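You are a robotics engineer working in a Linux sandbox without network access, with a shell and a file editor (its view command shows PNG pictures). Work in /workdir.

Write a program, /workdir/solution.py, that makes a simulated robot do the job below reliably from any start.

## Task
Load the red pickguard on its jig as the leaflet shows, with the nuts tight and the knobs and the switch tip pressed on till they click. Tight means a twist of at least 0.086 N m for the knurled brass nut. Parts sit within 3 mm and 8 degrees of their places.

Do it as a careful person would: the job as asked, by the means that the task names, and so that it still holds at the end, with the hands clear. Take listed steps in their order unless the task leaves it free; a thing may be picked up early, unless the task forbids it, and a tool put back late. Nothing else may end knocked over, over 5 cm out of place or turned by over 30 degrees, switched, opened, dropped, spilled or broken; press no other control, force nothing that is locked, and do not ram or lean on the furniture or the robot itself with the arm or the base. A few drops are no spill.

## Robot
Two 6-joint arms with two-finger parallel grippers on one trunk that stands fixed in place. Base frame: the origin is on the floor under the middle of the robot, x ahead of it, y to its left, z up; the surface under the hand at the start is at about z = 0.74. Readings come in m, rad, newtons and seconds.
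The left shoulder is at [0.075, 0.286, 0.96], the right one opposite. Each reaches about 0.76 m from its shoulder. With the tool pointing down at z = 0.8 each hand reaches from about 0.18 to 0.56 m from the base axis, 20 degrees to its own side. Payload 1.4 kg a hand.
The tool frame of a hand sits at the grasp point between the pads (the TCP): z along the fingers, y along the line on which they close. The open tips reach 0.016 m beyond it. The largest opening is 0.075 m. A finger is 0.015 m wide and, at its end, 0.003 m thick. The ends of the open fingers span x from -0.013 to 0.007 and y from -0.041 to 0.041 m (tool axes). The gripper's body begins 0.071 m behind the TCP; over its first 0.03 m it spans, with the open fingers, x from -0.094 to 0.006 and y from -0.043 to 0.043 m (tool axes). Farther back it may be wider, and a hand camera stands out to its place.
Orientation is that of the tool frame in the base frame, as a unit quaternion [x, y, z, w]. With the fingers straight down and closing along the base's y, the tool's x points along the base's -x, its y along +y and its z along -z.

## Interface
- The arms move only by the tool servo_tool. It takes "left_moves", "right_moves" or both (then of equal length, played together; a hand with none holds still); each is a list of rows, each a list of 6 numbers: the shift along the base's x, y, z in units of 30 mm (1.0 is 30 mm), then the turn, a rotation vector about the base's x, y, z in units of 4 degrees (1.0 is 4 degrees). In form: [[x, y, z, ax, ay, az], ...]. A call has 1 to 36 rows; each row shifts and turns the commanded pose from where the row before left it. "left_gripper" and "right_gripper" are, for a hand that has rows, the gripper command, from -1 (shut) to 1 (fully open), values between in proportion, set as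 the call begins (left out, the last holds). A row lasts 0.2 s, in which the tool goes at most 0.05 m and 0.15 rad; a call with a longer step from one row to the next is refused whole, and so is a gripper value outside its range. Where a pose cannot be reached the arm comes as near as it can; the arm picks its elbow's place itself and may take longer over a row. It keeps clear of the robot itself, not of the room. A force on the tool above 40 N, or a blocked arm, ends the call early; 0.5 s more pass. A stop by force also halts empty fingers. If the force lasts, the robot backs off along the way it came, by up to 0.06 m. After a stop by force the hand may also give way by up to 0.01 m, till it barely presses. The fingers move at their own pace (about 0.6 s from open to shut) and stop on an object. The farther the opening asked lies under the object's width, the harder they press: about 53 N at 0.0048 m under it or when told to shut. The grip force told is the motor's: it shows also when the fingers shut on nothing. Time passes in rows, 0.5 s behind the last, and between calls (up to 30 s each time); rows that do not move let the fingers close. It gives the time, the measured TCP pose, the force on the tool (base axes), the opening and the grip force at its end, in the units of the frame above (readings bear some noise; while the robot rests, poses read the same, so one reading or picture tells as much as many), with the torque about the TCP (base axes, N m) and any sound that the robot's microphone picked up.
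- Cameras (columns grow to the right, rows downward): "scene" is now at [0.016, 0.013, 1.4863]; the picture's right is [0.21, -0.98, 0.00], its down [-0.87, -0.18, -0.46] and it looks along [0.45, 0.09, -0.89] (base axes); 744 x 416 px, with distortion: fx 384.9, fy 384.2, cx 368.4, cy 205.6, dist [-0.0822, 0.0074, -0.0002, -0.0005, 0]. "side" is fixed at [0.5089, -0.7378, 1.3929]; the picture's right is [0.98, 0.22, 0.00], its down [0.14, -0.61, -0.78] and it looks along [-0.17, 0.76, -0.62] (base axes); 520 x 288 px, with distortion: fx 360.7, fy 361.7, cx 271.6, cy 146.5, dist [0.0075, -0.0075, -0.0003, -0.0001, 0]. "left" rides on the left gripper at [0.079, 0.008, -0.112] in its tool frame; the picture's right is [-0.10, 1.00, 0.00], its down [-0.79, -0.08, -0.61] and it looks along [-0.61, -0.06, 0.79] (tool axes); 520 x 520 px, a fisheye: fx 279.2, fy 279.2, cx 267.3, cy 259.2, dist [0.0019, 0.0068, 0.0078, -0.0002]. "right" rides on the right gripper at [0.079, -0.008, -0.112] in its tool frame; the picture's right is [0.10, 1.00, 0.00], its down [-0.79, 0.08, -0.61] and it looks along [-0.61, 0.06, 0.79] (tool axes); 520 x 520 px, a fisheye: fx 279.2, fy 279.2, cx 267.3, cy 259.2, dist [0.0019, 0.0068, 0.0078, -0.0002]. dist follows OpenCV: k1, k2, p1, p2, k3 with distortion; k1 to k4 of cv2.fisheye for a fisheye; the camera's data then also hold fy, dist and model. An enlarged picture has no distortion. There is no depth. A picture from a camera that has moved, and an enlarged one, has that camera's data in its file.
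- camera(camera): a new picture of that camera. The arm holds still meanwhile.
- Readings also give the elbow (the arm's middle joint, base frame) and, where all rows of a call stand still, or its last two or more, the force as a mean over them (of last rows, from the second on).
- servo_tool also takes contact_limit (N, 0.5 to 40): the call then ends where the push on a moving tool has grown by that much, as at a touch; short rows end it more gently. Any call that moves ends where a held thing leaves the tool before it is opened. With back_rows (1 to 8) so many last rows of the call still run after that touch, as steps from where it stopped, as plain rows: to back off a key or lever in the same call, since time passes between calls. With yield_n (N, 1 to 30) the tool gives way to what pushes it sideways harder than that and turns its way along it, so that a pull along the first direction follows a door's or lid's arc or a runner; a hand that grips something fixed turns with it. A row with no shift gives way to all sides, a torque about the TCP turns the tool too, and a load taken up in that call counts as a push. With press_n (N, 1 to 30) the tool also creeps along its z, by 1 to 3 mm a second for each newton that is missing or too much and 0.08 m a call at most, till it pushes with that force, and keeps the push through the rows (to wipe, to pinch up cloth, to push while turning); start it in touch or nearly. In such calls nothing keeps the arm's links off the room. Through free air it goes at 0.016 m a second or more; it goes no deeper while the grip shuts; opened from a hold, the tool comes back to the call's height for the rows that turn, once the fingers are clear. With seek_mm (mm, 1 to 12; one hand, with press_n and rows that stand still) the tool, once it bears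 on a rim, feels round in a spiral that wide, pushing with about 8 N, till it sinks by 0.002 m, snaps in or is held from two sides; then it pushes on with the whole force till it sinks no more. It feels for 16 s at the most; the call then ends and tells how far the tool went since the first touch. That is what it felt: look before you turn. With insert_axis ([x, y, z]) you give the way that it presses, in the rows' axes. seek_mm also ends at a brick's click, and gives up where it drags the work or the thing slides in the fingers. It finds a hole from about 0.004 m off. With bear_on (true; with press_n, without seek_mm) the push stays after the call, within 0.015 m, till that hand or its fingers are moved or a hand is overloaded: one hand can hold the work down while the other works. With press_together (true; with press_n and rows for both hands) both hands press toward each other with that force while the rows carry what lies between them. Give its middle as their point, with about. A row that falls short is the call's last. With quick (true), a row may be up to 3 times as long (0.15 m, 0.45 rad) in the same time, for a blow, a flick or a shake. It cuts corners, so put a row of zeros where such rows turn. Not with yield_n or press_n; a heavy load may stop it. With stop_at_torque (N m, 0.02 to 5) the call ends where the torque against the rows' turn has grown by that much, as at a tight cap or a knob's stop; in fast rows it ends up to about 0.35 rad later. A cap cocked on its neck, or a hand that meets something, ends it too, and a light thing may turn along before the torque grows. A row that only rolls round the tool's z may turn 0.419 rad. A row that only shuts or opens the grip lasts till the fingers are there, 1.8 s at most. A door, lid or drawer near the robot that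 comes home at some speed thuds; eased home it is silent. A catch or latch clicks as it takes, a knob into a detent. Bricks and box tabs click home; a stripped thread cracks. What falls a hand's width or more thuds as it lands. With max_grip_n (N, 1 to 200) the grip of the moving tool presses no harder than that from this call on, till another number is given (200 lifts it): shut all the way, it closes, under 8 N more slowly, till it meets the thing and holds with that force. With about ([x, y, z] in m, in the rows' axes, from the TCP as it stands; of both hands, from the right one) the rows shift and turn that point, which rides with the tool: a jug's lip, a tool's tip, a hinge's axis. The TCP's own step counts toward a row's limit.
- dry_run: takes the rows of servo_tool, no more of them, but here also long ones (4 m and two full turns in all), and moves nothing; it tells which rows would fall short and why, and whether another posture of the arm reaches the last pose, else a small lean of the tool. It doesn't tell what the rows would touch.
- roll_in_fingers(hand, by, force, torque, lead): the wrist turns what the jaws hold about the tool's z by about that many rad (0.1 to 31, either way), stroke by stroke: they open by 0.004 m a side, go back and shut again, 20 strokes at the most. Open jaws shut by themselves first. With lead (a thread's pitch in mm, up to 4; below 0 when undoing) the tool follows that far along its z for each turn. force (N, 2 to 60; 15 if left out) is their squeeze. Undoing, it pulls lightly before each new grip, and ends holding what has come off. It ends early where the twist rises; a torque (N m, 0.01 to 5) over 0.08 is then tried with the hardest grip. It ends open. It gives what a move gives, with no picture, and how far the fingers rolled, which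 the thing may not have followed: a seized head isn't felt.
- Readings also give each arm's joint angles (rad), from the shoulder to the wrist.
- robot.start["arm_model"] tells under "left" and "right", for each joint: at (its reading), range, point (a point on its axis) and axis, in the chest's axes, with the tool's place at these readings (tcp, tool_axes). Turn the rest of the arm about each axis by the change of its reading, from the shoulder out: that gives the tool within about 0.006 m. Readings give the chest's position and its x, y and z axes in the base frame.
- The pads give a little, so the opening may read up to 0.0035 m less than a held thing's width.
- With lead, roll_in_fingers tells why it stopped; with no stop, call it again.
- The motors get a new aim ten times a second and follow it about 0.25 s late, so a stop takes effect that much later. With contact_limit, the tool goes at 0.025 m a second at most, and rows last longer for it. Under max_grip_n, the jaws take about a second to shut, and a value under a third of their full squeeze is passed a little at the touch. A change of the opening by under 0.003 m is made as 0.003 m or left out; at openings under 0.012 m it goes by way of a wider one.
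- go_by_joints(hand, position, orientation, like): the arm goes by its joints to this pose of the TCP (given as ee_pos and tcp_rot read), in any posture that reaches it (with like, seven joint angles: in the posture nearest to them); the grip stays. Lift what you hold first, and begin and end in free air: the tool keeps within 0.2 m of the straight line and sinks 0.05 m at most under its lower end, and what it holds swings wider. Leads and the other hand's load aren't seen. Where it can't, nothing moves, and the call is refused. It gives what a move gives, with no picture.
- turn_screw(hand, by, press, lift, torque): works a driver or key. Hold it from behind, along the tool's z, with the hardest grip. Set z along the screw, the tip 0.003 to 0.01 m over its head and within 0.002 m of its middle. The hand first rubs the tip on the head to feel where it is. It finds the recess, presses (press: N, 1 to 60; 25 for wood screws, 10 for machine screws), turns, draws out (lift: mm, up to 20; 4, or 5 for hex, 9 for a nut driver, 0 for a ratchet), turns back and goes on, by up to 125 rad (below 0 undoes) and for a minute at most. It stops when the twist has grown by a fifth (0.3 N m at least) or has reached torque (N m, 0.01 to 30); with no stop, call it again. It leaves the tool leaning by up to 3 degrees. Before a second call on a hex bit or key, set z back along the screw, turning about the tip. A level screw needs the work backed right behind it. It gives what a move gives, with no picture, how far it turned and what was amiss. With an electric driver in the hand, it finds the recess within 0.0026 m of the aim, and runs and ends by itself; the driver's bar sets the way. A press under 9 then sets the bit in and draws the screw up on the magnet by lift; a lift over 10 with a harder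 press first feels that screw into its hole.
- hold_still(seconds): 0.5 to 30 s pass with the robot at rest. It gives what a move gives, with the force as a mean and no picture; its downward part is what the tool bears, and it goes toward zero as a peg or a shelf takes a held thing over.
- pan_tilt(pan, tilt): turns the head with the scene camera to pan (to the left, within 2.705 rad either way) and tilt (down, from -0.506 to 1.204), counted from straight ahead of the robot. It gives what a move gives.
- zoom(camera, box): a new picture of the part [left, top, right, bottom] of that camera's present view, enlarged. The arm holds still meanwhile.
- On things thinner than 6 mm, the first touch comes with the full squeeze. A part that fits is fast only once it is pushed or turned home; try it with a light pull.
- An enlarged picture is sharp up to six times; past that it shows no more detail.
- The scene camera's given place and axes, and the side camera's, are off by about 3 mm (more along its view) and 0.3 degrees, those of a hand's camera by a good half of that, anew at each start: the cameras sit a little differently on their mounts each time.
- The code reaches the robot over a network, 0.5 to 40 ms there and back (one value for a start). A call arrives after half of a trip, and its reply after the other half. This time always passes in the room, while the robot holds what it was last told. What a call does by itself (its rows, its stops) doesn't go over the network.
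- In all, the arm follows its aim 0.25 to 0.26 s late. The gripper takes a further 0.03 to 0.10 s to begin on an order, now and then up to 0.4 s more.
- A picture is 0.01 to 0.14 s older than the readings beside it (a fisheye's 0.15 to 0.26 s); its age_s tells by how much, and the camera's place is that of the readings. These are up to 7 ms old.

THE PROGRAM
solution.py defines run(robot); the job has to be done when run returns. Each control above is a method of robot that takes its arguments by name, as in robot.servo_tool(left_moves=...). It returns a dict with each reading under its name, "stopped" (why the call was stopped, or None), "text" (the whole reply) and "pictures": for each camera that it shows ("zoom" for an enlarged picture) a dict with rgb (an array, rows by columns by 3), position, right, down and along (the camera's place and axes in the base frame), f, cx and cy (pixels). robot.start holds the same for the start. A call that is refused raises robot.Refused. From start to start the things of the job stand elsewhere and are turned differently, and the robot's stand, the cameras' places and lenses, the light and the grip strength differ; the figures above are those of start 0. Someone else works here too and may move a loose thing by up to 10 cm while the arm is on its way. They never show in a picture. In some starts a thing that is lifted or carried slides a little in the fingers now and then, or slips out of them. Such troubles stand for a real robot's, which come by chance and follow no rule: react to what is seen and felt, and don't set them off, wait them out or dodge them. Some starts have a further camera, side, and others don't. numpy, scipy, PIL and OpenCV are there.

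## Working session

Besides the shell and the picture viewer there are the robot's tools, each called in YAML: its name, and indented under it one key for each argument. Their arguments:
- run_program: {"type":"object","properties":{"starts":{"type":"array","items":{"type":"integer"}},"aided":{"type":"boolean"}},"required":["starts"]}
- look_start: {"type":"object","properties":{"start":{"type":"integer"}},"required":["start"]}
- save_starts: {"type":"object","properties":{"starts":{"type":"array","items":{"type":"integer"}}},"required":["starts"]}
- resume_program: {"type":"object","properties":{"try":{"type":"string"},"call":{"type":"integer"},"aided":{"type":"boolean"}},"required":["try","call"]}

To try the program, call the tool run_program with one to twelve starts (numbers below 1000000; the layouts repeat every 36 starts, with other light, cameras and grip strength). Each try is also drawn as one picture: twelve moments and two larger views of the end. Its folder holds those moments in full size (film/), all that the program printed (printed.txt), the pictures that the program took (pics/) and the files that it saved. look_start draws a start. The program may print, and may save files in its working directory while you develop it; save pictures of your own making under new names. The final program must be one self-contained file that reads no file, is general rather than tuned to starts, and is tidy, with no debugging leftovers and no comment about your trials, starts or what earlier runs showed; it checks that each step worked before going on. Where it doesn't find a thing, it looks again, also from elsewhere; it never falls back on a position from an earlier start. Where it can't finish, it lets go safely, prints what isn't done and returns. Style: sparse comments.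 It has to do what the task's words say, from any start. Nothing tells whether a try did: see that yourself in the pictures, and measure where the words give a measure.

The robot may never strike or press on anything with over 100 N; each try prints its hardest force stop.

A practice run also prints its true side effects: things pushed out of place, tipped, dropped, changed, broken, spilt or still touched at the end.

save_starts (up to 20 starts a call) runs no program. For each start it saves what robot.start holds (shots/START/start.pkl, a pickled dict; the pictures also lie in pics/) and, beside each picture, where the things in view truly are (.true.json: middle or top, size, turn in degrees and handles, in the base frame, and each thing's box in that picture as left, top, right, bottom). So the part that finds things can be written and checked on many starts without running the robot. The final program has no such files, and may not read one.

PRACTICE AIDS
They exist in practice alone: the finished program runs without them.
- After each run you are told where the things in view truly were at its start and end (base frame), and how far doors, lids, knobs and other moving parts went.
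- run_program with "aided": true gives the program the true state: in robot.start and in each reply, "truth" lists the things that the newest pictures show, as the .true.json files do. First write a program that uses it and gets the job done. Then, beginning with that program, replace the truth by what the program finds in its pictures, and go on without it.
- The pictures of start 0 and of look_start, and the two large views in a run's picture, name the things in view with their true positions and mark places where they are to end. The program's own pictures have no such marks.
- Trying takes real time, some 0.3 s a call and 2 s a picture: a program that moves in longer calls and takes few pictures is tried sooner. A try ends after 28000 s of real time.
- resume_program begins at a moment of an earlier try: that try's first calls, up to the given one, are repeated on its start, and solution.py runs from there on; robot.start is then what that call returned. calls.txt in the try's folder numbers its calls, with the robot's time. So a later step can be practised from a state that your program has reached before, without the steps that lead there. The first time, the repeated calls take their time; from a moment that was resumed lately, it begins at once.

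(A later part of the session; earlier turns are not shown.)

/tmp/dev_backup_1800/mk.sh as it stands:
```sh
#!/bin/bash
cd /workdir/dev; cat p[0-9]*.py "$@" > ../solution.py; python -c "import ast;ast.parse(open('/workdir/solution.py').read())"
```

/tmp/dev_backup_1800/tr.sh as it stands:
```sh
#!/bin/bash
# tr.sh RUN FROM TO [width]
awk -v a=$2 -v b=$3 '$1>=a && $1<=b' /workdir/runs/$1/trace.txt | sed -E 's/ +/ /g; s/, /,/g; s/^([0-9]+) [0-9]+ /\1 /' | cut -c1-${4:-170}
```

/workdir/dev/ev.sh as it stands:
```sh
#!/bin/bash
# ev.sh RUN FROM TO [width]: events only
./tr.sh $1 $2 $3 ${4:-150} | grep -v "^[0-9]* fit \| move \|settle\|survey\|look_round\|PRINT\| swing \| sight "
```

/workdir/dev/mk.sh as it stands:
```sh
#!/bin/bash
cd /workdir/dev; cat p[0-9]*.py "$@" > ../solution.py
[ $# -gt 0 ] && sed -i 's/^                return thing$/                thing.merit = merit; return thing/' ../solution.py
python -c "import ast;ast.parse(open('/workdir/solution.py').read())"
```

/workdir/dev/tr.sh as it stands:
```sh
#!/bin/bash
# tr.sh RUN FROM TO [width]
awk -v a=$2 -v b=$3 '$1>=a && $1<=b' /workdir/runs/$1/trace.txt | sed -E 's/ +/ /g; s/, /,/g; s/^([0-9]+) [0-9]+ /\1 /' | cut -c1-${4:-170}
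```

run_program:
  starts: [90,91,92,93,94,95,96,97,111,112,113,114]

```text
start 90: the program ran to its end; ended at 10550 s after 7691 calls; force stops 0; side effects: none; picture: runs/048_start90/film.png
truly, at the start (base frame, m): red pickguard middle [0.419, 0.397, 0.763], turned -96.0 degrees; bare single coil middle [0.597, -0.073, 0.749], turned -93.0 degrees; cream coil cover middle [0.559, -0.165, 0.749], turned -10.0 degrees; new potentiometer middle [0.333, -0.068, 0.758], turned 154.0 degrees; bare single coil middle [0.275, -0.235, 0.749], turned 58.0 degrees; cream coil cover middle [0.426, -0.103, 0.749], turned 15.0 degrees; new potentiometer middle [0.35, -0.213, 0.758], turned 58.0 degrees; bare single coil middle [0.468, -0.04, 0.749], turned 10.0 degrees; cream coil cover middle [0.705, -0.141, 0.749], turned 16.0 degrees; new potentiometer middle [0.549, -0.055, 0.758], turned 130.0 degrees; green blade switch middle [0.24, 0.24, 0.763], turned 158.0 degrees; knurled brass nut middle [0.276, -0.145, 0.747], turned -93.0 degrees; chrome dome knob middle [0.399, -0.192, 0.749], turned -29.0 degrees; knurled brass nut middle [0.236, 0.049, 0.742], turned 154.0 degrees; chrome dome knob middle [0.459, -0.156, 0.749], turned -9.0 degrees; knurled brass nut middle [0.217, -0.23, 0.742], turned -29.0 degrees
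truly, at the end (base frame, m): red pickguard middle [0.422, 0.134, 0.777], turned -90.0 degrees; bare single coil middle [0.386, 0.169, 0.771], turned -100.0 degrees; cream coil cover middle [0.446, 0.169, 0.774], turned 90.0 degrees; new potentiometer middle [0.385, 0.093, 0.78], turned -93.0 degrees; bare single coil middle [0.505, 0.168, 0.771], turned 90.0 degrees; cream coil cover middle [0.505, 0.168, 0.774], turned -91.0 degrees; new potentiometer middle [0.34, 0.083, 0.78], turned -92.0 degrees; bare single coil middle [0.445, 0.169, 0.771], turned -90.0 degrees; cream coil cover middle [0.386, 0.169, 0.774], turned 80.0 degrees; new potentiometer middle [0.305, 0.057, 0.78], turned -93.0 degrees; green blade switch middle [0.438, 0.077, 0.769], turned 40.0 degrees; knurled brass nut middle [0.305, 0.06, 0.781], turned 18.0 degrees; chrome dome knob middle [0.34, 0.086, 0.793], turned 15.0 degrees; knurled brass nut middle [0.34, 0.086, 0.781], turned 155.0 degrees; chrome dome knob middle [0.305, 0.06, 0.793], turned 41.0 degrees; knurled brass nut middle [0.385, 0.096, 0.781], turned 47.0 degrees
1076 Trouble: the nut is not where it was
3202 Trouble: the fingers did not close on the nut
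3231 Trouble: the fingers did not close on the nut
6207 Trouble: the nut can't be brought to the jig
7691 Done: the pickguard is loaded.
7691 10550 real 20786 cpu 558

start 91: the program ran to its end; ended at 2915 s after 2242 calls; force stops 0; side effects: none; picture: runs/048_start91/film.png
truly, at the start (base frame, m): red pickguard middle [0.527, 0.351, 0.763], turned -88.0 degrees; bare single coil middle [0.625, -0.126, 0.749], turned -81.0 degrees; cream coil cover middle [0.699, -0.216, 0.749], turned 35.0 degrees; new potentiometer middle [0.422, -0.073, 0.758], turned -42.0 degrees; bare single coil middle [0.572, -0.113, 0.749], turned -86.0 degrees; cream coil cover middle [0.566, -0.212, 0.749], turned -123.0 degrees; new potentiometer middle [0.699, -0.29, 0.758], turned -132.0 degrees; bare single coil middle [0.567, -0.037, 0.749], turned -177.0 degrees; cream coil cover middle [0.313, -0.206, 0.749], turned -100.0 degrees; new potentiometer middle [0.417, -0.173, 0.758], turned 4.0 degrees; green blade switch middle [0.343, 0.11, 0.763], turned 97.0 degrees; knurled brass nut middle [0.652, -0.267, 0.742], turned 93.0 degrees; chrome dome knob middle [0.415, -0.286, 0.749], turned -97.0 degrees; chrome dome knob middle [0.495, -0.179, 0.749], turned -154.0 degrees; knurled brass nut middle [0.458, -0.242, 0.742], turned -10.0 degrees; chrome dome knob middle [0.485, -0.124, 0.749], turned 9.0 degrees
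truly, at the end (base frame, m): red pickguard middle [0.522, 0.084, 0.777], turned -90.0 degrees; bare single coil middle [0.545, 0.119, 0.771], turned 89.0 degrees; cream coil cover middle [0.485, 0.119, 0.774], turned 80.0 degrees; new potentiometer middle [0.44, 0.033, 0.78], turned -91.0 degrees; bare single coil middle [0.605, 0.119, 0.771], turned -91.0 degrees; cream coil cover middle [0.545, 0.119, 0.774], turned -90.0 degrees; new potentiometer middle [0.405, 0.007, 0.78], turned -91.0 degrees; bare single coil middle [0.485, 0.119, 0.771], turned -100.0 degrees; cream coil cover middle [0.605, 0.119, 0.774], turned -91.0 degrees; new potentiometer middle [0.485, 0.043, 0.78], turned -93.0 degrees; green blade switch middle [0.537, 0.027, 0.769], turned 40.0 degrees; knurled brass nut middle [0.44, 0.036, 0.781], turned 131.0 degrees; chrome dome knob middle [0.485, 0.046, 0.793], turned -134.0 degrees; chrome dome knob middle [0.405, 0.01, 0.793], turned -120.0 degrees; knurled brass nut middle [0.485, 0.046, 0.781], turned 19.0 degrees; chrome dome knob middle [0.44, 0.036, 0.793], turned 23.0 degrees
987 Trouble: the pot does not go into its place
1672 Trouble: the fingers did not close on the nut
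1942 Trouble: the right arm was stopped on its way
2242 Done: the pickguard is loaded.
2242 2915 real 3868 cpu 236

start 92: the program ran to its end; ended at 6114 s after 2538 calls; force stops 0; side effects: none; picture: runs/048_start92/film.png
truly, at the start (base frame, m): red pickguard middle [0.494, 0.395, 0.763], turned -90.0 degrees; bare single coil middle [0.645, -0.201, 0.749], turned 37.0 degrees; cream coil cover middle [0.696, -0.129, 0.749], turned -9.0 degrees; new potentiometer middle [0.369, -0.163, 0.758], turned 165.0 degrees; bare single coil middle [0.512, -0.056, 0.749], turned -91.0 degrees; cream coil cover middle [0.489, -0.156, 0.749], turned -138.0 degrees; new potentiometer middle [0.371, -0.031, 0.758], turned -105.0 degrees; bare single coil middle [0.553, -0.074, 0.749], turned -89.0 degrees; cream coil cover middle [0.382, -0.21, 0.749], turned 172.0 degrees; new potentiometer middle [0.46, -0.244, 0.758], turned 157.0 degrees; green blade switch middle [0.273, 0.182, 0.763], turned -92.0 degrees; chrome dome knob middle [0.549, -0.198, 0.749], turned -10.0 degrees; knurled brass nut middle [0.467, -0.06, 0.742], turned -158.0 degrees; chrome dome knob middle [0.424, -0.066, 0.749], turned 30.0 degrees; knurled brass nut middle [0.316, 0.077, 0.742], turned 26.0 degrees; chrome dome knob middle [0.396, -0.111, 0.749], turned -58.0 degrees
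truly, at the end (base frame, m): red pickguard middle [0.472, 0.135, 0.777], turned -89.0 degrees; bare single coil middle [0.435, 0.169, 0.771], turned 79.0 degrees; cream coil cover middle [0.435, 0.169, 0.774], turned -100.0 degrees; new potentiometer middle [0.39, 0.083, 0.78], turned -92.0 degrees; bare single coil middle [0.555, 0.17, 0.771], turned -90.0 degrees; cream coil cover middle [0.495, 0.17, 0.774], turned -90.0 degrees; new potentiometer middle [0.435, 0.093, 0.78], turned -92.0 degrees; bare single coil middle [0.495, 0.169, 0.771], turned -91.0 degrees; cream coil cover middle [0.555, 0.17, 0.774], turned 90.0 degrees; new potentiometer middle [0.355, 0.057, 0.78], turned -90.0 degrees; green blade switch middle [0.487, 0.077, 0.769], turned -140.0 degrees; chrome dome knob middle [0.549, -0.198, 0.749], turned -10.0 degrees; knurled brass nut middle [0.435, 0.097, 0.781], turned -116.0 degrees; chrome dome knob middle [0.424, -0.066, 0.749], turned 30.0 degrees; knurled brass nut middle [0.317, 0.055, 0.742], turned 56.0 degrees; chrome dome knob middle [0.396, -0.111, 0.749], turned -58.0 degrees
347 Trouble: the right arm was stopped
1458 Trouble: the nut can't be brought to the jig
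1687 Trouble: the nut can't be brought to the jig
1827 Trouble: the nut is out of reach
1847 Trouble: the nut is not where it was
2079 Trouble: the nut can't be brought to the jig
2307 Trouble: the nut can't be brought to the jig
2536 Trouble: the nut can't be brought to the jig
2536 Stopped: the nut can't be brought to the jig
2538 Not done: nut, knob, knob, knob, switch tip
2538 6114 real 8809 cpu 2316

start 93: the program ran to its end; ended at 1995 s after 1482 calls; force stops 0; side effects: none; picture: runs/048_start93/film.png
truly, at the start (base frame, m): red pickguard middle [0.38, 0.315, 0.763], turned -91.0 degrees; bare single coil middle [0.663, -0.247, 0.749], turned -93.0 degrees; cream coil cover middle [0.58, -0.25, 0.749], turned 39.0 degrees; new potentiometer middle [0.243, 0.109, 0.758], turned 135.0 degrees; bare single coil middle [0.514, -0.096, 0.749], turned -93.0 degrees; cream coil cover middle [0.47, -0.217, 0.749], turned -47.0 degrees; new potentiometer middle [0.325, -0.221, 0.758], turned 147.0 degrees; bare single coil middle [0.453, -0.119, 0.749], turned -77.0 degrees; cream coil cover middle [0.557, -0.138, 0.749], turned 90.0 degrees; new potentiometer middle [0.232, 0.046, 0.758], turned -79.0 degrees; green blade switch middle [0.226, 0.167, 0.763], turned 135.0 degrees; knurled brass nut middle [0.396, -0.097, 0.742], turned -158.0 degrees; chrome dome knob middle [0.343, -0.089, 0.749], turned 170.0 degrees; knurled brass nut middle [0.226, -0.265, 0.742], turned 71.0 degrees; chrome dome knob middle [0.325, -0.165, 0.749], turned -169.0 degrees; knurled brass nut middle [0.372, -0.288, 0.742], turned 63.0 degrees
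truly, at the end (base frame, m): red pickguard middle [0.422, 0.084, 0.777], turned -90.0 degrees; bare single coil middle [0.385, 0.119, 0.771], turned -100.0 degrees; cream coil cover middle [0.385, 0.119, 0.774], turned 80.0 degrees; new potentiometer middle [0.34, 0.033, 0.78], turned -92.0 degrees; bare single coil middle [0.445, 0.119, 0.771], turned -91.0 degrees; cream coil cover middle [0.505, 0.118, 0.774], turned -91.0 degrees; new potentiometer middle [0.305, 0.007, 0.78], turned -94.0 degrees; bare single coil middle [0.505, 0.119, 0.771], turned -91.0 degrees; cream coil cover middle [0.445, 0.119, 0.774], turned 90.0 degrees; new potentiometer middle [0.385, 0.043, 0.78], turned -91.0 degrees; green blade switch middle [0.437, 0.026, 0.769], turned 40.0 degrees; knurled brass nut middle [0.306, 0.01, 0.781], turned -11.0 degrees; chrome dome knob middle [0.306, 0.01, 0.793], turned 79.0 degrees; knurled brass nut middle [0.385, 0.046, 0.781], turned 144.0 degrees; chrome dome knob middle [0.34, 0.036, 0.793], turned -154.0 degrees; knurled brass nut middle [0.34, 0.036, 0.781], turned 122.0 degrees
243 Trouble: the cover is not where it was
1326 Trouble: the switch tip is not to be found
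1482 Done: the pickguard is loaded.
1482 1995 real 2783 cpu 142

start 94: the program ran to its end; ended at 2272 s after 1541 calls; force stops 0; side effects: none; picture: runs/048_start94/film.png
truly, at the start (base frame, m): red pickguard middle [0.435, 0.198, 0.763], turned -93.0 degrees; bare single coil middle [0.65, -0.312, 0.749], turned 151.0 degrees; cream coil cover middle [0.524, -0.283, 0.749], turned 67.0 degrees; new potentiometer middle [0.238, 0.118, 0.758], turned 176.0 degrees; bare single coil middle [0.242, -0.387, 0.749], turned -104.0 degrees; cream coil cover middle [0.515, -0.391, 0.749], turned 91.0 degrees; new potentiometer middle [0.453, -0.224, 0.758], turned -126.0 degrees; bare single coil middle [0.249, -0.111, 0.749], turned -121.0 degrees; cream coil cover middle [0.346, -0.322, 0.749], turned 6.0 degrees; new potentiometer middle [0.523, -0.208, 0.758], turned -127.0 degrees; green blade switch middle [0.244, 0.302, 0.763], turned 168.0 degrees; knurled brass nut middle [0.329, -0.256, 0.742], turned 2.0 degrees; chrome dome knob middle [0.414, -0.371, 0.749], turned 88.0 degrees; knurled brass nut middle [0.455, -0.166, 0.742], turned 113.0 degrees; chrome dome knob middle [0.371, -0.166, 0.749], turned 144.0 degrees; knurled brass nut middle [0.387, -0.248, 0.742], turned 14.0 degrees
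truly, at the end (base frame, m): red pickguard middle [0.422, -0.017, 0.777], turned -90.0 degrees; bare single coil middle [0.385, 0.019, 0.771], turned -100.0 degrees; cream coil cover middle [0.385, 0.019, 0.774], turned 79.0 degrees; new potentiometer middle [0.385, -0.057, 0.78], turned -92.0 degrees; bare single coil middle [0.505, 0.018, 0.771], turned 89.0 degrees; cream coil cover middle [0.445, 0.018, 0.774], turned -91.0 degrees; new potentiometer middle [0.34, -0.067, 0.78], turned -93.0 degrees; bare single coil middle [0.445, 0.019, 0.771], turned -91.0 degrees; cream coil cover middle [0.505, 0.018, 0.774], turned 89.0 degrees; new potentiometer middle [0.305, -0.093, 0.78], turned -92.0 degrees; green blade switch middle [0.437, -0.073, 0.769], turned -140.0 degrees; knurled brass nut middle [0.385, -0.054, 0.781], turned 149.0 degrees; chrome dome knob middle [0.305, -0.09, 0.793], turned 44.0 degrees; chrome dome knob middle [0.34, -0.064, 0.793], turned 168.0 degrees; knurled brass nut middle [0.34, -0.064, 0.781], turned 154.0 degrees; chrome dome knob middle [0.385, -0.054, 0.793], turned -162.0 degrees
1416 Trouble: the fingers did not close on the switch tip
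1437 Trouble: the switch tip is not where it was
1541 Done: the pickguard is loaded.
1541 2272 real 3171 cpu 292

start 95: the program ran to its end; ended at 2232 s after 1689 calls; force stops 0; side effects: none; picture: runs/048_start95/film.png
truly, at the start (base frame, m): red pickguard middle [0.49, 0.256, 0.763], turned -89.0 degrees; bare single coil middle [0.649, -0.195, 0.749], turned 83.0 degrees; cream coil cover middle [0.605, -0.309, 0.749], turned -126.0 degrees; new potentiometer middle [0.455, -0.218, 0.758], turned 82.0 degrees; bare single coil middle [0.345, 0.018, 0.749], turned -93.0 degrees; cream coil cover middle [0.538, -0.283, 0.749], turned -74.0 degrees; new potentiometer middle [0.407, -0.186, 0.758], turned 105.0 degrees; bare single coil middle [0.511, -0.183, 0.749], turned 73.0 degrees; cream coil cover middle [0.471, -0.333, 0.749], turned 67.0 degrees; new potentiometer middle [0.578, -0.141, 0.758], turned -123.0 degrees; green blade switch middle [0.324, 0.285, 0.763], turned 85.0 degrees; knurled brass nut middle [0.426, -0.115, 0.742], turned -31.0 degrees; chrome dome knob middle [0.707, -0.342, 0.749], turned 64.0 degrees; knurled brass nut middle [0.451, -0.159, 0.742], turned -55.0 degrees; chrome dome knob middle [0.312, -0.212, 0.749], turned -32.0 degrees; knurled brass nut middle [0.423, -0.3, 0.742], turned 83.0 degrees
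truly, at the end (base frame, m): red pickguard middle [0.522, 0.034, 0.777], turned -90.0 degrees; bare single coil middle [0.485, 0.07, 0.771], turned 79.0 degrees; cream coil cover middle [0.485, 0.069, 0.774], turned 80.0 degrees; new potentiometer middle [0.44, -0.017, 0.78], turned -93.0 degrees; bare single coil middle [0.605, 0.068, 0.771], turned -91.0 degrees; cream coil cover middle [0.545, 0.069, 0.774], turned 90.0 degrees; new potentiometer middle [0.485, -0.007, 0.78], turned -94.0 degrees; bare single coil middle [0.545, 0.069, 0.771], turned 90.0 degrees; cream coil cover middle [0.605, 0.069, 0.774], turned 90.0 degrees; new potentiometer middle [0.405, -0.044, 0.78], turned -91.0 degrees; green blade switch middle [0.538, -0.023, 0.769], turned 40.0 degrees; chrome dome knob middle [0.405, -0.04, 0.793], turned 88.0 degrees; knurled brass nut middle [0.405, -0.04, 0.781], turned 96.0 degrees; chrome dome knob middle [0.486, -0.004, 0.793], turned -107.0 degrees; knurled brass nut middle [0.486, -0.004, 0.781], turned 43.0 degrees; chrome dome knob middle [0.44, -0.014, 0.793], turned 87.0 degrees
1689 Done: the pickguard is loaded.
1689 2232 real 3141 cpu 155

start 96: the program ran to its end; ended at 2261 s after 1667 calls; force stops 0; side effects: none; picture: runs/048_start96/film.png
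truly, at the start (base frame, m): red pickguard middle [0.442, 0.408, 0.763], turned -88.0 degrees; bare single coil middle [0.514, -0.027, 0.749], turned -84.0 degrees; cream coil cover middle [0.675, -0.131, 0.749], turned 29.0 degrees; new potentiometer middle [0.364, -0.042, 0.758], turned -179.0 degrees; bare single coil middle [0.44, -0.016, 0.749], turned -33.0 degrees; cream coil cover middle [0.589, -0.065, 0.749], turned -90.0 degrees; new potentiometer middle [0.489, 0.051, 0.758], turned -145.0 degrees; bare single coil middle [0.319, -0.149, 0.749], turned -73.0 degrees; cream coil cover middle [0.442, -0.131, 0.749], turned 29.0 degrees; new potentiometer middle [0.523, -0.112, 0.758], turned -32.0 degrees; green blade switch middle [0.233, 0.43, 0.763], turned 15.0 degrees; knurled brass nut middle [0.239, 0.063, 0.742], turned 115.0 degrees; chrome dome knob middle [0.354, 0.007, 0.749], turned 75.0 degrees; knurled brass nut middle [0.234, 0.257, 0.742], turned 145.0 degrees; chrome dome knob middle [0.238, -0.17, 0.749], turned -104.0 degrees; knurled brass nut middle [0.247, 0.131, 0.742], turned -50.0 degrees
truly, at the end (base frame, m): red pickguard middle [0.423, 0.184, 0.777], turned -90.0 degrees; bare single coil middle [0.385, 0.219, 0.771], turned -100.0 degrees; cream coil cover middle [0.386, 0.219, 0.774], turned 80.0 degrees; new potentiometer middle [0.385, 0.143, 0.78], turned -92.0 degrees; bare single coil middle [0.445, 0.219, 0.771], turned -90.0 degrees; cream coil cover middle [0.446, 0.219, 0.774], turned -90.0 degrees; new potentiometer middle [0.34, 0.133, 0.78], turned -91.0 degrees; bare single coil middle [0.505, 0.219, 0.771], turned -91.0 degrees; cream coil cover middle [0.506, 0.219, 0.774], turned 89.0 degrees;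 new potentiometer middle [0.305, 0.107, 0.78], turned -93.0 degrees; green blade switch middle [0.437, 0.126, 0.769], turned 40.0 degrees; knurled brass nut middle [0.34, 0.136, 0.781], turned -159.0 degrees; chrome dome knob middle [0.305, 0.11, 0.793], turned 16.0 degrees; knurled brass nut middle [0.385, 0.146, 0.781], turned 177.0 degrees; chrome dome knob middle [0.385, 0.146, 0.793], turned 166.0 degrees; knurled brass nut middle [0.305, 0.11, 0.781], turned 30.0 degrees
1435 Trouble: the left arm was stopped on its way
1667 Done: the pickguard is loaded.
1667 2261 real 3210 cpu 181

start 97: the program ran to its end; ended at 2403 s after 1416 calls; force stops 0; side effects: none; picture: runs/048_start97/film.png
truly, at the start (base frame, m): red pickguard middle [0.413, 0.215, 0.763], turned -89.0 degrees; bare single coil middle [0.616, -0.299, 0.749], turned 77.0 degrees; cream coil cover middle [0.518, -0.282, 0.749], turned -177.0 degrees; new potentiometer middle [0.508, -0.165, 0.758], turned -15.0 degrees; bare single coil middle [0.458, -0.242, 0.749], turned 3.0 degrees; cream coil cover middle [0.457, -0.393, 0.749], turned 163.0 degrees; new potentiometer middle [0.473, -0.338, 0.758], turned 70.0 degrees; bare single coil middle [0.259, -0.115, 0.749], turned 78.0 degrees; cream coil cover middle [0.428, -0.307, 0.749], turned -93.0 degrees; new potentiometer middle [0.249, -0.382, 0.758], turned -47.0 degrees; green blade switch middle [0.242, 0.113, 0.763], turned -76.0 degrees; knurled brass nut middle [0.424, -0.171, 0.742], turned -124.0 degrees; chrome dome knob middle [0.345, -0.282, 0.749], turned 93.0 degrees; knurled brass nut middle [0.318, -0.224, 0.742], turned -52.0 degrees; chrome dome knob middle [0.329, -0.363, 0.749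], turned 76.0 degrees; knurled brass nut middle [0.28, -0.241, 0.747], turned 137.0 degrees
truly, at the end (base frame, m): red pickguard middle [0.422, -0.016, 0.777], turned -90.0 degrees; bare single coil middle [0.385, 0.019, 0.771], turned 80.0 degrees; cream coil cover middle [0.445, 0.019, 0.774], turned -91.0 degrees; new potentiometer middle [0.305, -0.093, 0.78], turned -91.0 degrees; bare single coil middle [0.445, 0.019, 0.771], turned -91.0 degrees; cream coil cover middle [0.385, 0.019, 0.774], turned -100.0 degrees; new potentiometer middle [0.34, -0.067, 0.78], turned -93.0 degrees; bare single coil middle [0.505, 0.019, 0.771], turned -91.0 degrees; cream coil cover middle [0.505, 0.018, 0.774], turned 89.0 degrees; new potentiometer middle [0.385, -0.057, 0.78], turned -93.0 degrees; green blade switch middle [0.437, -0.073, 0.769], turned -140.0 degrees; knurled brass nut middle [0.34, -0.064, 0.781], turned -41.0 degrees; chrome dome knob middle [0.345, -0.282, 0.749], turned 93.0 degrees; knurled brass nut middle [0.385, -0.054, 0.781], turned 105.0 degrees; chrome dome knob middle [0.329, -0.363, 0.749], turned 76.0 degrees; knurled brass nut middle [0.26, -0.229, 0.747], turned 136.0 degrees
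157 Trouble: the right arm was stopped on its way
338 Trouble: the cover is not where it was
1152 Trouble: the nut is not to be found
1210 Trouble: the nut is not where it was
1265 Trouble: the nut is not where it was
1308 Trouble: the nut is not where it was
1336 Trouble: the nut is not where it was
1383 Trouble: the nut is not where it was
1411 Trouble: the nut is not where it was
1411 Stopped: the nut is not where it was
1416 Not done: nut, knob, knob, knob, switch tip
1416 2403 real 3736 cpu 579

start 111: the program ran to its end; ended at 2014 s after 1498 calls; force stops 0; side effects: none; picture: runs/048_start111/film.png
truly, at the start (base frame, m): red pickguard middle [0.471, 0.296, 0.763], turned -86.0 degrees; bare single coil middle [0.594, -0.142, 0.749], turned -96.0 degrees; cream coil cover middle [0.569, -0.278, 0.749], turned 89.0 degrees; new potentiometer middle [0.62, -0.217, 0.758], turned 160.0 degrees; bare single coil middle [0.536, -0.153, 0.749], turned -75.0 degrees; cream coil cover middle [0.62, -0.338, 0.749], turned 117.0 degrees; new potentiometer middle [0.438, -0.181, 0.758], turned -170.0 degrees; bare single coil middle [0.674, -0.241, 0.749], turned -88.0 degrees; cream coil cover middle [0.51, -0.282, 0.749], turned -72.0 degrees; new potentiometer middle [0.274, -0.041, 0.758], turned -34.0 degrees; green blade switch middle [0.287, 0.372, 0.763], turned 126.0 degrees; knurled brass nut middle [0.344, -0.091, 0.742], turned 167.0 degrees; chrome dome knob middle [0.42, -0.253, 0.749], turned 99.0 degrees; knurled brass nut middle [0.487, -0.135, 0.742], turned -32.0 degrees; chrome dome knob middle [0.345, -0.306, 0.749], turned -103.0 degrees; knurled brass nut middle [0.432, -0.107, 0.742], turned 127.0 degrees
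truly, at the end (base frame, m): red pickguard middle [0.472, 0.034, 0.777], turned -90.0 degrees; bare single coil middle [0.495, 0.069, 0.771], turned -90.0 degrees; cream coil cover middle [0.494, 0.07, 0.774], turned -90.0 degrees; new potentiometer middle [0.355, -0.043, 0.78], turned -94.0 degrees; bare single coil middle [0.555, 0.069, 0.771], turned 90.0 degrees; cream coil cover middle [0.435, 0.069, 0.774], turned -100.0 degrees; new potentiometer middle [0.39, -0.018, 0.78], turned -92.0 degrees; bare single coil middle [0.435, 0.069, 0.771], turned -100.0 degrees; cream coil cover middle [0.555, 0.07, 0.774], turned 90.0 degrees; new potentiometer middle [0.435, -0.007, 0.78], turned -92.0 degrees; green blade switch middle [0.487, -0.023, 0.769], turned 40.0 degrees; knurled brass nut middle [0.435, -0.004, 0.781], turned -121.0 degrees; chrome dome knob middle [0.356, -0.04, 0.793], turned 128.0 degrees; chrome dome knob middle [0.39, -0.014, 0.793], turned -73.0 degrees; knurled brass nut middle [0.39, -0.014, 0.781], turned -93.0 degrees; chrome dome knob middle [0.435, -0.004, 0.793], turned 33.0 degrees
1498 Done: the pickguard is loaded.
1498 2014 real 2751 cpu 142

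start 112: the program ran to its end; ended at 2017 s after 1501 calls; force stops 0; side effects: none; picture: runs/048_start112/film.png
truly, at the start (base frame, m): red pickguard middle [0.476, 0.254, 0.763], turned -96.0 degrees; bare single coil middle [0.61, -0.137, 0.749], turned 95.0 degrees; cream coil cover middle [0.295, -0.072, 0.749], turned 62.0 degrees; new potentiometer middle [0.504, -0.182, 0.758], turned -162.0 degrees; bare single coil middle [0.399, -0.218, 0.749], turned 30.0 degrees; cream coil cover middle [0.485, -0.26, 0.749], turned -103.0 degrees; new potentiometer middle [0.315, -0.338, 0.758], turned 8.0 degrees; bare single coil middle [0.4, -0.318, 0.749], turned -45.0 degrees; cream coil cover middle [0.597, -0.275, 0.749], turned -174.0 degrees; new potentiometer middle [0.378, -0.119, 0.758], turned 137.0 degrees; green blade switch middle [0.278, 0.125, 0.763], turned 25.0 degrees; knurled brass nut middle [0.531, -0.313, 0.742], turned -39.0 degrees; chrome dome knob middle [0.559, -0.204, 0.749], turned -117.0 degrees; knurled brass nut middle [0.554, -0.119, 0.742], turned 158.0 degrees; chrome dome knob middle [0.265, -0.171, 0.749], turned 37.0 degrees; knurled brass nut middle [0.291, 0.048, 0.742], turned -72.0 degrees
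truly, at the end (base frame, m): red pickguard middle [0.472, 0.034, 0.777], turned -90.0 degrees; bare single coil middle [0.435, 0.07, 0.771], turned 80.0 degrees; cream coil cover middle [0.555, 0.068, 0.774], turned -91.0 degrees; new potentiometer middle [0.355, -0.043, 0.78], turned -93.0 degrees; bare single coil middle [0.555, 0.069, 0.771], turned 89.0 degrees; cream coil cover middle [0.495, 0.069, 0.774], turned -91.0 degrees; new potentiometer middle [0.435, -0.007, 0.78], turned -93.0 degrees; bare single coil middle [0.495, 0.069, 0.771], turned 90.0 degrees; cream coil cover middle [0.435, 0.069, 0.774], turned -101.0 degrees; new potentiometer middle [0.39, -0.017, 0.78], turned -93.0 degrees; green blade switch middle [0.487, -0.023, 0.769], turned -140.0 degrees; knurled brass nut middle [0.39, -0.014, 0.781], turned -47.0 degrees; chrome dome knob middle [0.355, -0.04, 0.793], turned -87.0 degrees; chrome dome knob middle [0.39, -0.014, 0.793], turned -38.0 degrees; knurled brass nut middle [0.435, -0.004, 0.781], turned 11.0 degrees; chrome dome knob middle [0.435, -0.004, 0.793], turned -13.0 degrees
169 Trouble: the right arm was stopped on its way
1501 Done: the pickguard is loaded.
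1501 2017 real 3093 cpu 163

start 113: the program ran to its end; ended at 578 s after 254 calls; force stops 0; side effects: none; picture: runs/048_start113/film.png
truly, at the start (base frame, m): red pickguard middle [0.382, 0.466, 0.763], turned -92.0 degrees; bare single coil middle [0.463, -0.194, 0.749], turned 176.0 degrees; cream coil cover middle [0.472, -0.109, 0.749], turned -98.0 degrees; new potentiometer middle [0.491, -0.037, 0.758], turned 51.0 degrees; bare single coil middle [0.577, -0.126, 0.749], turned 144.0 degrees; cream coil cover middle [0.315, -0.019, 0.749], turned -173.0 degrees; new potentiometer middle [0.193, -0.162, 0.758], turned 85.0 degrees; bare single coil middle [0.367, 0.048, 0.749], turned -2.0 degrees; cream coil cover middle [0.359, -0.176, 0.749], turned -118.0 degrees; new potentiometer middle [0.404, -0.009, 0.758], turned 61.0 degrees; green blade switch middle [0.174, 0.515, 0.763], turned 43.0 degrees; knurled brass nut middle [0.428, -0.134, 0.742], turned 12.0 degrees; chrome dome knob middle [0.248, -0.18, 0.749], turned 65.0 degrees; knurled brass nut middle [0.284, 0.037, 0.742], turned 142.0 degrees; chrome dome knob middle [0.571, -0.045, 0.749], turned -32.0 degrees; knurled brass nut middle [0.261, -0.082, 0.742], turned 155.0 degrees
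truly, at the end (base frame, m): red pickguard middle [0.382, 0.466, 0.763], turned -92.0 degrees; bare single coil middle [0.522, -0.212, 0.749], turned 176.0 degrees; cream coil cover middle [0.472, -0.109, 0.749], turned -98.0 degrees; new potentiometer middle [0.491, -0.037, 0.758], turned 51.0 degrees; bare single coil middle [0.577, -0.126, 0.749], turned 144.0 degrees; cream coil cover middle [0.315, -0.019, 0.749], turned -173.0 degrees; new potentiometer middle [0.193, -0.162, 0.758], turned 85.0 degrees; bare single coil middle [0.455, 0.22, 0.771], turned -90.0 degrees; cream coil cover middle [0.359, -0.176, 0.749], turned -118.0 degrees; new potentiometer middle [0.404, -0.009, 0.758], turned 61.0 degrees; green blade switch middle [0.174, 0.515, 0.763], turned 43.0 degrees; knurled brass nut middle [0.428, -0.134, 0.742], turned 12.0 degrees; chrome dome knob middle [0.248, -0.18, 0.749], turned 65.0 degrees; knurled brass nut middle [0.284, 0.037, 0.742], turned 142.0 degrees; chrome dome knob middle [0.571, -0.045, 0.749], turned -32.0 degrees; knurled brass nut middle [0.261, -0.082, 0.742], turned 155.0 degrees
128 Trouble: the coil is not where it was
146 Trouble: the coil is not where it was
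167 Trouble: the coil is not where it was
188 Trouble: the coil is not where it was
209 Trouble: the coil is not where it was
230 Trouble: the coil is not where it was
251 Trouble: the coil is not where it was
251 Stopped: the coil is not where it was
254 Not done: coil, coil, cover, cover, cover, pot, pot, pot, switch, pickguard, nut, nut, nut, knob, knob, knob, switch tip
254 578 real 970 cpu 183

start 114: the program ran to its end; ended at 2215 s after 1665 calls; force stops 0; side effects: none; picture: runs/048_start114/film.png
truly, at the start (base frame, m): red pickguard middle [0.422, 0.332, 0.763], turned -90.0 degrees; bare single coil middle [0.538, -0.105, 0.749], turned -90.0 degrees; cream coil cover middle [0.623, -0.239, 0.749], turned -86.0 degrees; new potentiometer middle [0.353, -0.122, 0.758], turned 93.0 degrees; bare single coil middle [0.571, -0.225, 0.749], turned -115.0 degrees; cream coil cover middle [0.487, -0.245, 0.749], turned -109.0 degrees; new potentiometer middle [0.384, -0.293, 0.758], turned 117.0 degrees; bare single coil middle [0.46, -0.121, 0.749], turned 29.0 degrees; cream coil cover middle [0.314, -0.289, 0.749], turned 105.0 degrees; new potentiometer middle [0.281, -0.044, 0.758], turned 49.0 degrees; green blade switch middle [0.216, 0.121, 0.763], turned -69.0 degrees; knurled brass nut middle [0.384, -0.215, 0.742], turned -79.0 degrees; chrome dome knob middle [0.418, -0.232, 0.749], turned -14.0 degrees; knurled brass nut middle [0.214, -0.066, 0.742], turned 53.0 degrees; chrome dome knob middle [0.315, -0.181, 0.749], turned -102.0 degrees; knurled brass nut middle [0.433, -0.188, 0.742], turned 137.0 degrees
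truly, at the end (base frame, m): red pickguard middle [0.422, 0.084, 0.777], turned -90.0 degrees; bare single coil middle [0.445, 0.119, 0.771], turned -90.0 degrees; cream coil cover middle [0.385, 0.119, 0.774], turned -101.0 degrees; new potentiometer middle [0.34, 0.033, 0.78], turned -92.0 degrees; bare single coil middle [0.385, 0.119, 0.771], turned -100.0 degrees; cream coil cover middle [0.445, 0.118, 0.774], turned -91.0 degrees; new potentiometer middle [0.305, 0.007, 0.78], turned -93.0 degrees; bare single coil middle [0.505, 0.118, 0.771], turned 89.0 degrees; cream coil cover middle [0.506, 0.118, 0.774], turned 89.0 degrees; new potentiometer middle [0.385, 0.043, 0.78], turned -91.0 degrees; green blade switch middle [0.437, 0.027, 0.769], turned -141.0 degrees; knurled brass nut middle [0.34, 0.036, 0.781], turned 14.0 degrees; chrome dome knob middle [0.305, 0.01, 0.793], turned -97.0 degrees; knurled brass nut middle [0.385, 0.046, 0.781], turned 143.0 degrees; chrome dome knob middle [0.34, 0.036, 0.793], turned -87.0 degrees; knurled brass nut middle [0.305, 0.01, 0.781], turned -109.0 degrees
124 Trouble: the coil is not where it was
1425 Trouble: the right arm was stopped on its way
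1665 Done: the pickguard is loaded.
1665 2215 real 3124 cpu 182
```

```bash
cd /workdir/dev && ./mk.sh && cp ../solution.py bak/clean048.py && ./tr.sh 048_start113 120 168 150 | grep -v "fit_mounted\|move (\|settle" | head -40; echo; ./ev.sh 048_start97 1150 1340 130 | head -50
```

```text
121 grip (1) 23.6
123 sight (1) 
123 fit check_seated sup 0.61 n 137 [-0.3,0.5,-0.1] [-0.5,-0.1,-0.1]
123 fit refit sup 0.61 n 138 [-0.3,0.7,-0.0] [-0.0,-0.0,-0.1]
123 check_seated (1) SEATED coil [-0.3,0.7,-0.0] [-0.0,-0.0,-0.1]
123 STEP 2 coil
123 PICK coil right [463.3,-191.8,740.0] w 65.6 lean -0 via [323.5,-93.6]
128 fit match sup 0.13 n 237 [1.0,-2.0,-0.1] [0.0,-0.0,3.8]
128 fit match sup 0.19 n 240 [-0.3,-1.0,0.2] [0.0,-0.0,3.8]
128 FAILED Failed('the coil is not where it was') 
128 PRINT Trouble: the coil is not where it was
139 fit find_large sup 0.70 n 489 [0.6,2.4,-0.8] [-0.2,0.1,-0.5]
139 find_guard (0) [([383.8,468.6,760.7],[-0.2,0.1,-2.3])]
139 fit find_large sup 0.75 n 95 [-1.2,-2.0,0.3] [0.1,-0.0,0.2]
139 fit find_large sup 0.67 n 96 [-0.6,-1.7,-0.0] [-0.0,-0.0,0.6]
139 survey (10) jig [373.5,186.4,770.0] pot(191,-164,740|86) pickgua(384,469,761|-2) coil(577,-124,740|144) coil(522,-210,740|176) cover(472,-107,740|
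139 look_round (0) pot(191,-164,740|86) pickgua(384,469,761|-2) coil(577,-124,740|144) coil(522,-210,740|176) cover(472,-107,740|82) cover(359,-174,74
139 STEP 2 coil
143 fit match sup 0.75 n 228 [0.3,-2.6,-0.7] [-0.0,0.1,-0.2]
143 fit match sup 0.75 n 228 [-0.1,0.0,-0.8] [-0.0,0.1,-0.2]
143 fit match sup 0.75 n 228 [-0.1,0.0,-0.8] [-0.0,0.1,-8.2]
143 fit match sup 0.18 n 258 [0.8,-0.5,0.1] [-0.0,0.0,-0.9]
143 fit match sup 0.37 n 183 [1.1,-2.5,1.4] [-0.3,0.0,-0.2]
143 fit match sup 0.39 n 182 [-0.2,0.1,1.4] [-0.4,0.0,-0.2]
143 fit match sup 0.41 n 184 [1.3,0.4,-1.0] [-0.3,0.0,-1.1]
143 fit match sup 0.40 n 185 [0.2,0.5,-1.2] [-0.3,0.0,0.7]
143 fit match sup 0.27 n 96 [-2.2,1.3,-0.0] [-0.0,-0.0,-0.2]
143 fit match sup 0.40 n 94 [1.1,-0.8,-0.3] [0.0,-0.0,-1.1]
143 fit match sup 0.21 n 94 [-1.3,0.2,0.0] [-0.0,-0.0,0.2]
143 fit match sup 0.26 n 96 [0.3,-0.3,0.2] [-0.0,-0.0,-0.6]
143 at_rest (0) coil [522.6,-212.9,748.2] tilt 0 sup 0.75
143 inspect (4) coil [522.5,-212.9,739.2] 176
143 PICK coil right [522.5,-212.9,739.2] w 65.6 lean -0 via [323.5,-93.6]
146 fit match sup 0.17 n 238 [-0.7,0.7,-0.0] [0.0,0.0,4.4]
146 fit match sup 0.24 n 239 [-0.6,-0.1,0.0] [-0.0,0.0,0.4]
146 FAILED Failed('the coil is not where it was') 
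146 PRINT Trouble: the coil is not where it was
157 fit find_large sup 0.70 n 489 [0.6,2.4,-0.8] [-0.2,0.1,-0.5]
157 find_guard (0) [([383.8,468.6,760.7],[-0.2,0.1,-2.3])]
157 fit find_large sup 0.75 n 95 [-1.2,-2.0,0.3] [0.1,-0.0,0.2]

1150 grip (1) 25.1
1152 check_seated (1) SEATED nut [0.6,-0.1,-5.1] [-0.0,-0.0,150.3]
1152 STEP 14 nut
1152 FAILED Failed('the nut is not to be found') 
1174 STEP 14 nut
1177 at_rest (0) lying nut [272.0,-238.1,747.5] tilt 0 sup 0.56
1180 at_rest (0) nut [279.2,-242.6,742.3] tilt 0 sup 0.46
1180 at_rest (0) lying nut [276.3,-241.6,747.5] tilt 0 sup 0.56
1180 any_way (0) PROPPED nut [278.9,-242.6,748.1] tilt 39 sup 0.61
1180 inspect (6) nut [278.9,-242.6,741.6] -0
1182 grip (1) 0.0
1186 bear True 3.0 [286.3,-255.9,752.8] [0.0,-0.3,0.9]
1187 bear True 3.0 [292.6,-247.2,749.4] [0.0,0.2,-0.1]
1191 at_rest (0) lying nut [273.3,-249.2,747.5] tilt 0 sup 0.55
1194 at_rest (0) nut [279.4,-242.2,742.5] tilt 0 sup 0.46
1194 at_rest (0) lying nut [276.5,-241.3,747.5] tilt 0 sup 0.58
1194 any_way (0) lying nut [273.3,-249.2,747.5] tilt 0 sup 0.56
1194 inspect (6) lying nut [273.3,-249.2,740.0] 10
1194 slide (14) SLID
1196 grip (1) 0.0
1200 bear True 3.0 [286.1,-251.1,752.1] [0.2,-0.3,0.8]
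1201 bear True 3.0 [277.1,-245.6,750.9] [1.1,-0.4,0.3]
1202 bear True 3.0 [267.0,-239.8,751.5] [0.1,0.4,0.0]
1206 at_rest (0) lying nut [267.0,-260.7,761.5] tilt 0 sup 0.67
1206 inspect (3) lying nut [266.9,-260.8,754.0] 7
1206 slide (12) SLID
1206 PICK lying nut right [266.9,-260.8,754.0] w 15.0 lean -12 via [333.8,-206.3]
1208 grip (1) 27.4
1210 FAILED Failed('the nut is not where it was') 
1225 at_rest (0) lying nut [261.9,-222.9,747.5] tilt 0 sup 0.61
1228 at_rest (0) lying nut [263.8,-231.1,747.5] tilt 0 sup 0.54
1228 at_rest (0) lying nut [267.7,-235.0,747.5] tilt 0 sup 0.53
1228 any_way (0) lying nut [261.9,-222.9,747.5] tilt 0 sup 0.59
1228 inspect (6) lying nut [261.9,-222.9,740.0] -173
1228 STEP 14 nut
1231 at_rest (0) lying nut [260.5,-209.9,761.4] tilt 0 sup 0.52
1234 at_rest (0) lying nut [263.3,-230.7,747.5] tilt 0 sup 0.53
1234 at_rest (0) lying nut [267.5,-235.0,747.6] tilt 0 sup 0.59
1234 any_way (0) lying nut [263.3,-230.7,747.5] tilt 0 sup 0.53
1234 inspect (6) lying nut [263.3,-230.7,740.0] 14
1236 grip (1) 0.0
1240 bear True 3.0 [276.3,-241.0,752.2] [0.2,-0.3,0.3]
1241 bear True 3.0 [265.5,-234.4,751.3] [1.0,-0.4,1.4]
1242 bear True 3.0 [257.9,-225.3,751.7] [1.6,-1.7,-0.5]
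1246 at_rest (0) lying nut [253.1,-218.7,761.4] tilt 0 sup 0.57
1249 at_rest (0) nut [261.3,-224.4,756.5] tilt 0 sup 0.46
1249 at_rest (0) nut [256.5,-230.8,756.4] tilt 0 sup 0.39
1249 any_way (0) PROPPED nut [261.1,-224.4,749.7] tilt 35 sup 0.51
1249 inspect (6) nut [261.1,-224.4,743.5] 0
1249 slide (15) SLID
```

```bash
cd /workdir/dev && ./ev.sh 048_start92 1180 1330 120 | grep -v "bear\|grip\|at_rest" | head -24; echo; grep "PICK\|FAILED\|SEATED\|inspect\|tighten" ../runs/048_start90/trace.txt | awk '$1>1050' | cut -c1-125 | head -70
```

```text
1269 steady_twist (3) 0.152
1273 steady_twist (3) 0.240
1277 check_seated (1) SEATED nut [0.0,-0.1,-5.3] [-0.0,0.0,-134.6]
1277 STEP 14 nut
1293 inspect (3) nut [317.1,76.8,739.9] 1
1293 slide (16) SLID
1306 inspect (3) nut [316.6,77.1,739.9] 1
1306 slide (13) SLID
1318 inspect (3) nut [317.0,77.1,739.9] 1
1318 slide (12) SLID

1056 1475    fit tighten sup 0.33 n 66 [0.1, -0.1, -0.4] [-0.0, 0.0, -0.0]
1056 1475    fit tighten sup 0.33 n 65 [-0.2, 0.1, 0.7] [-0.1, -0.0, 0.0]
1056 1475    fit tighten sup 0.42 n 62 [0.3, -0.1, -0.3] [0.0, 0.1, 0.0]
1072 1489    check_seated (1) SEATED nut [0.1, -0.1, -4.0] [0.0, 0.0, -60.1]
1076 1520 FAILED Failed('the nut is not where it was') 
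1096 1551    inspect (6) lying nut [273.9, -145.8, 739.9] -4
1102 1566    inspect (6) nut [275.1, -145.5, 742.0] 0
1117 1619    inspect (6) nut [289.9, -139.9, 740.3] -0
1117 1619 PICK nut right [289.9, -139.9, 740.3] w 15.0 lean -0 final
1168 1688    fit tighten sup 0.44 n 65 [-0.1, -0.0, 0.4] [-0.0, 0.0, 0.0]
1168 1688    fit tighten sup 0.37 n 65 [0.0, -0.1, -0.5] [0.0, -0.0, 0.0]
1168 1688    fit tighten sup 0.48 n 62 [-0.0, 0.0, 0.2] [-0.0, 0.0, 0.0]
1189 1715    fit tighten sup 0.44 n 67 [-0.2, 0.0, 0.9] [-0.0, -0.0, -0.0]
1189 1715    fit tighten sup 0.54 n 65 [-0.0, 0.2, 0.1] [-0.1, 0.0, 0.0]
1189 1715    fit tighten sup 0.36 n 63 [-0.1, 0.0, 0.8] [-0.0, -0.0, -0.0]
1214 1757    fit tighten sup 0.43 n 66 [-0.0, 0.0, 0.3] [-0.0, -0.0, -0.0]
1214 1757    fit tighten sup 0.36 n 65 [0.0, -0.0, 0.0] [0.0, 0.0, 0.0]
1214 1757    fit tighten sup 0.50 n 62 [0.0, 0.1, 0.1] [0.0, 0.0, -0.0]
1252 1809    fit tighten sup 0.43 n 66 [-0.0, 0.1, 0.5] [0.0, -0.0, -0.0]
1252 1809    fit tighten sup 0.49 n 65 [0.1, -0.0, 0.0] [0.0, 0.0, -0.0]
1252 1809    fit tighten sup 0.40 n 60 [0.0, 0.3, 0.3] [-0.0, -0.0, -0.0]
1293 1863    fit tighten sup 0.42 n 65 [-0.0, -0.0, 0.3] [0.0, 0.0, -0.0]
1293 1863    fit tighten sup 0.54 n 65 [0.1, -0.1, -0.6] [-0.0, 0.1, -0.0]
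1293 1863    fit tighten sup 0.39 n 60 [-0.0, 0.3, 0.4] [-0.0, 0.0, 0.0]
1334 1917    fit tighten sup 0.40 n 65 [0.0, 0.0, -0.3] [0.0, 0.0, 0.0]
1334 1917    fit tighten sup 0.44 n 65 [0.1, 0.1, -0.7] [0.0, 0.0, 0.0]
1334 1917    fit tighten sup 0.48 n 64 [-0.1, 0.1, 0.6] [-0.1, 0.0, -0.0]
1380 1974    fit tighten sup 0.43 n 65 [0.0, 0.1, -0.2] [-0.0, 0.0, -0.0]
1380 1974    fit tighten sup 0.54 n 65 [0.2, -0.0, -0.9] [-0.0, 0.1, -0.0]
1380 1974    fit tighten sup 0.52 n 65 [-0.1, 0.0, 1.2] [-0.0, 0.0, -0.0]
1424 2030    fit tighten sup 0.46 n 67 [-0.1, 0.2, 0.3] [-0.0, -0.0, 0.0]
1424 2030    fit tighten sup 0.40 n 66 [-0.1, 0.2, 0.2] [-0.0, -0.0, 0.0]
1424 2030    fit tighten sup 0.51 n 62 [0.0, 0.1, 0.2] [-0.0, 0.0, 0.0]
1465 2084    fit tighten sup 0.38 n 66 [-0.0, 0.1, 0.0] [0.0, -0.0, -0.0]
1465 2084    fit tighten sup 0.39 n 65 [0.0, 0.1, -0.4] [-0.0, -0.0, 0.0]
1465 2084    fit tighten sup 0.48 n 61 [-0.1, 0.4, 0.4] [-0.1, -0.0, -0.0]
1506 2138    fit tighten sup 0.41 n 67 [-0.0, 0.2, 0.4] [-0.0, -0.0, -0.0]
1506 2138    fit tighten sup 0.53 n 65 [0.1, 0.1, -0.5] [-0.1, 0.1, -0.0]
1506 2138    fit tighten sup 0.40 n 61 [-0.0, -0.2, 0.3] [0.0, 0.0, 0.0]
1522 2163 PICK nut left [306.2, 60.5, 779.5] w 15.0 lean -0 final
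1572 2244    fit tighten sup 0.41 n 65 [-0.2, -0.0, -0.8] [0.0, -0.0, -0.0]
1572 2244    fit tighten sup 0.47 n 65 [-0.1, -0.2, -1.2] [0.1, -0.0, -0.0]
1572 2244    fit tighten sup 0.47 n 63 [-0.0, 0.0, 0.6] [0.0, -0.0, 0.0]
1600 2276    fit tighten sup 0.40 n 66 [0.1, -0.2, -0.7] [-0.0, 0.0, -0.0]
1600 2276    fit tighten sup 0.30 n 66 [-0.1, 0.0, -0.0] [-0.0, 0.0, 0.0]
1600 2276    fit tighten sup 0.49 n 63 [0.1, -0.0, 0.4] [0.1, -0.0, -0.0]
1642 2330    fit tighten sup 0.43 n 66 [-0.1, -0.0, -0.4] [0.1, -0.0, 0.0]
1642 2330    fit tighten sup 0.52 n 66 [-0.0, -0.2, -1.0] [0.1, 0.0, -0.0]
1642 2330    fit tighten sup 0.51 n 66 [0.0, 0.1, 1.1] [0.1, 0.0, -0.0]
1682 2382    fit tighten sup 0.43 n 66 [-0.1, -0.1, -0.6] [0.0, -0.0, -0.0]
1682 2382    fit tighten sup 0.54 n 66 [-0.0, -0.2, -1.4] [0.1, 0.0, 0.0]
1682 2382    fit tighten sup 0.53 n 64 [0.0, 0.0, 0.7] [0.0, -0.0, 0.0]
1726 2437    fit tighten sup 0.36 n 66 [-0.2, -0.1, -0.9] [0.0, -0.0, 0.0]
1726 2437    fit tighten sup 0.33 n 66 [0.1, -0.0, -0.1] [-0.0, 0.0, 0.0]
1726 2437    fit tighten sup 0.47 n 63 [0.1, -0.0, 0.3] [0.0, -0.0, 0.0]
1770 2493    fit tighten sup 0.38 n 66 [-0.1, 0.0, -0.2] [0.0, -0.0, 0.0]
1770 2493    fit tighten sup 0.32 n 66 [0.0, 0.1, 0.5] [-0.0, -0.0, -0.0]
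1770 2493    fit tighten sup 0.45 n 63 [0.2, -0.1, 0.2] [0.1, 0.0, 0.0]
1809 2545    fit tighten sup 0.41 n 64 [0.3, -0.1, -0.3] [0.0, 0.0, -0.0]
1809 2545    fit tighten sup 0.54 n 64 [0.2, -0.2, -0.9] [0.1, 0.0, -0.0]
1809 2545    fit tighten sup 0.41 n 63 [-0.1, 0.1, 0.7] [-0.0, -0.0, 0.0]
1853 2600    fit tighten sup 0.37 n 66 [-0.1, 0.1, 0.2] [-0.0, -0.0, 0.0]
1853 2600    fit tighten sup 0.34 n 66 [-0.1, 0.1, 0.0] [-0.0, -0.0, 0.0]
1853 2600    fit tighten sup 0.48 n 63 [0.0, 0.0, 0.7] [0.0, -0.0, -0.0]
1895 2654    fit tighten sup 0.36 n 67 [0.0, 0.0, 0.2] [-0.0, 0.0, 0.0]
1895 2654    fit tighten sup 0.38 n 66 [0.2, 0.1, 1.1] [-0.0, 0.0, 0.0]
1895 2654    fit tighten sup 0.44 n 62 [-0.0, 0.0, 0.3] [0.1, -0.0, -0.0]
1939 2710    fit tighten sup 0.41 n 66 [-0.3, -0.0, -0.9] [0.0, -0.0, -0.0]
1939 2710    fit tighten sup 0.30 n 66 [-0.2, 0.1, 0.5] [-0.0, -0.0, 0.0]
1939 2710    fit tighten sup 0.45 n 63 [-0.1, 0.1, 0.4] [0.0, -0.1, 0.0]
```

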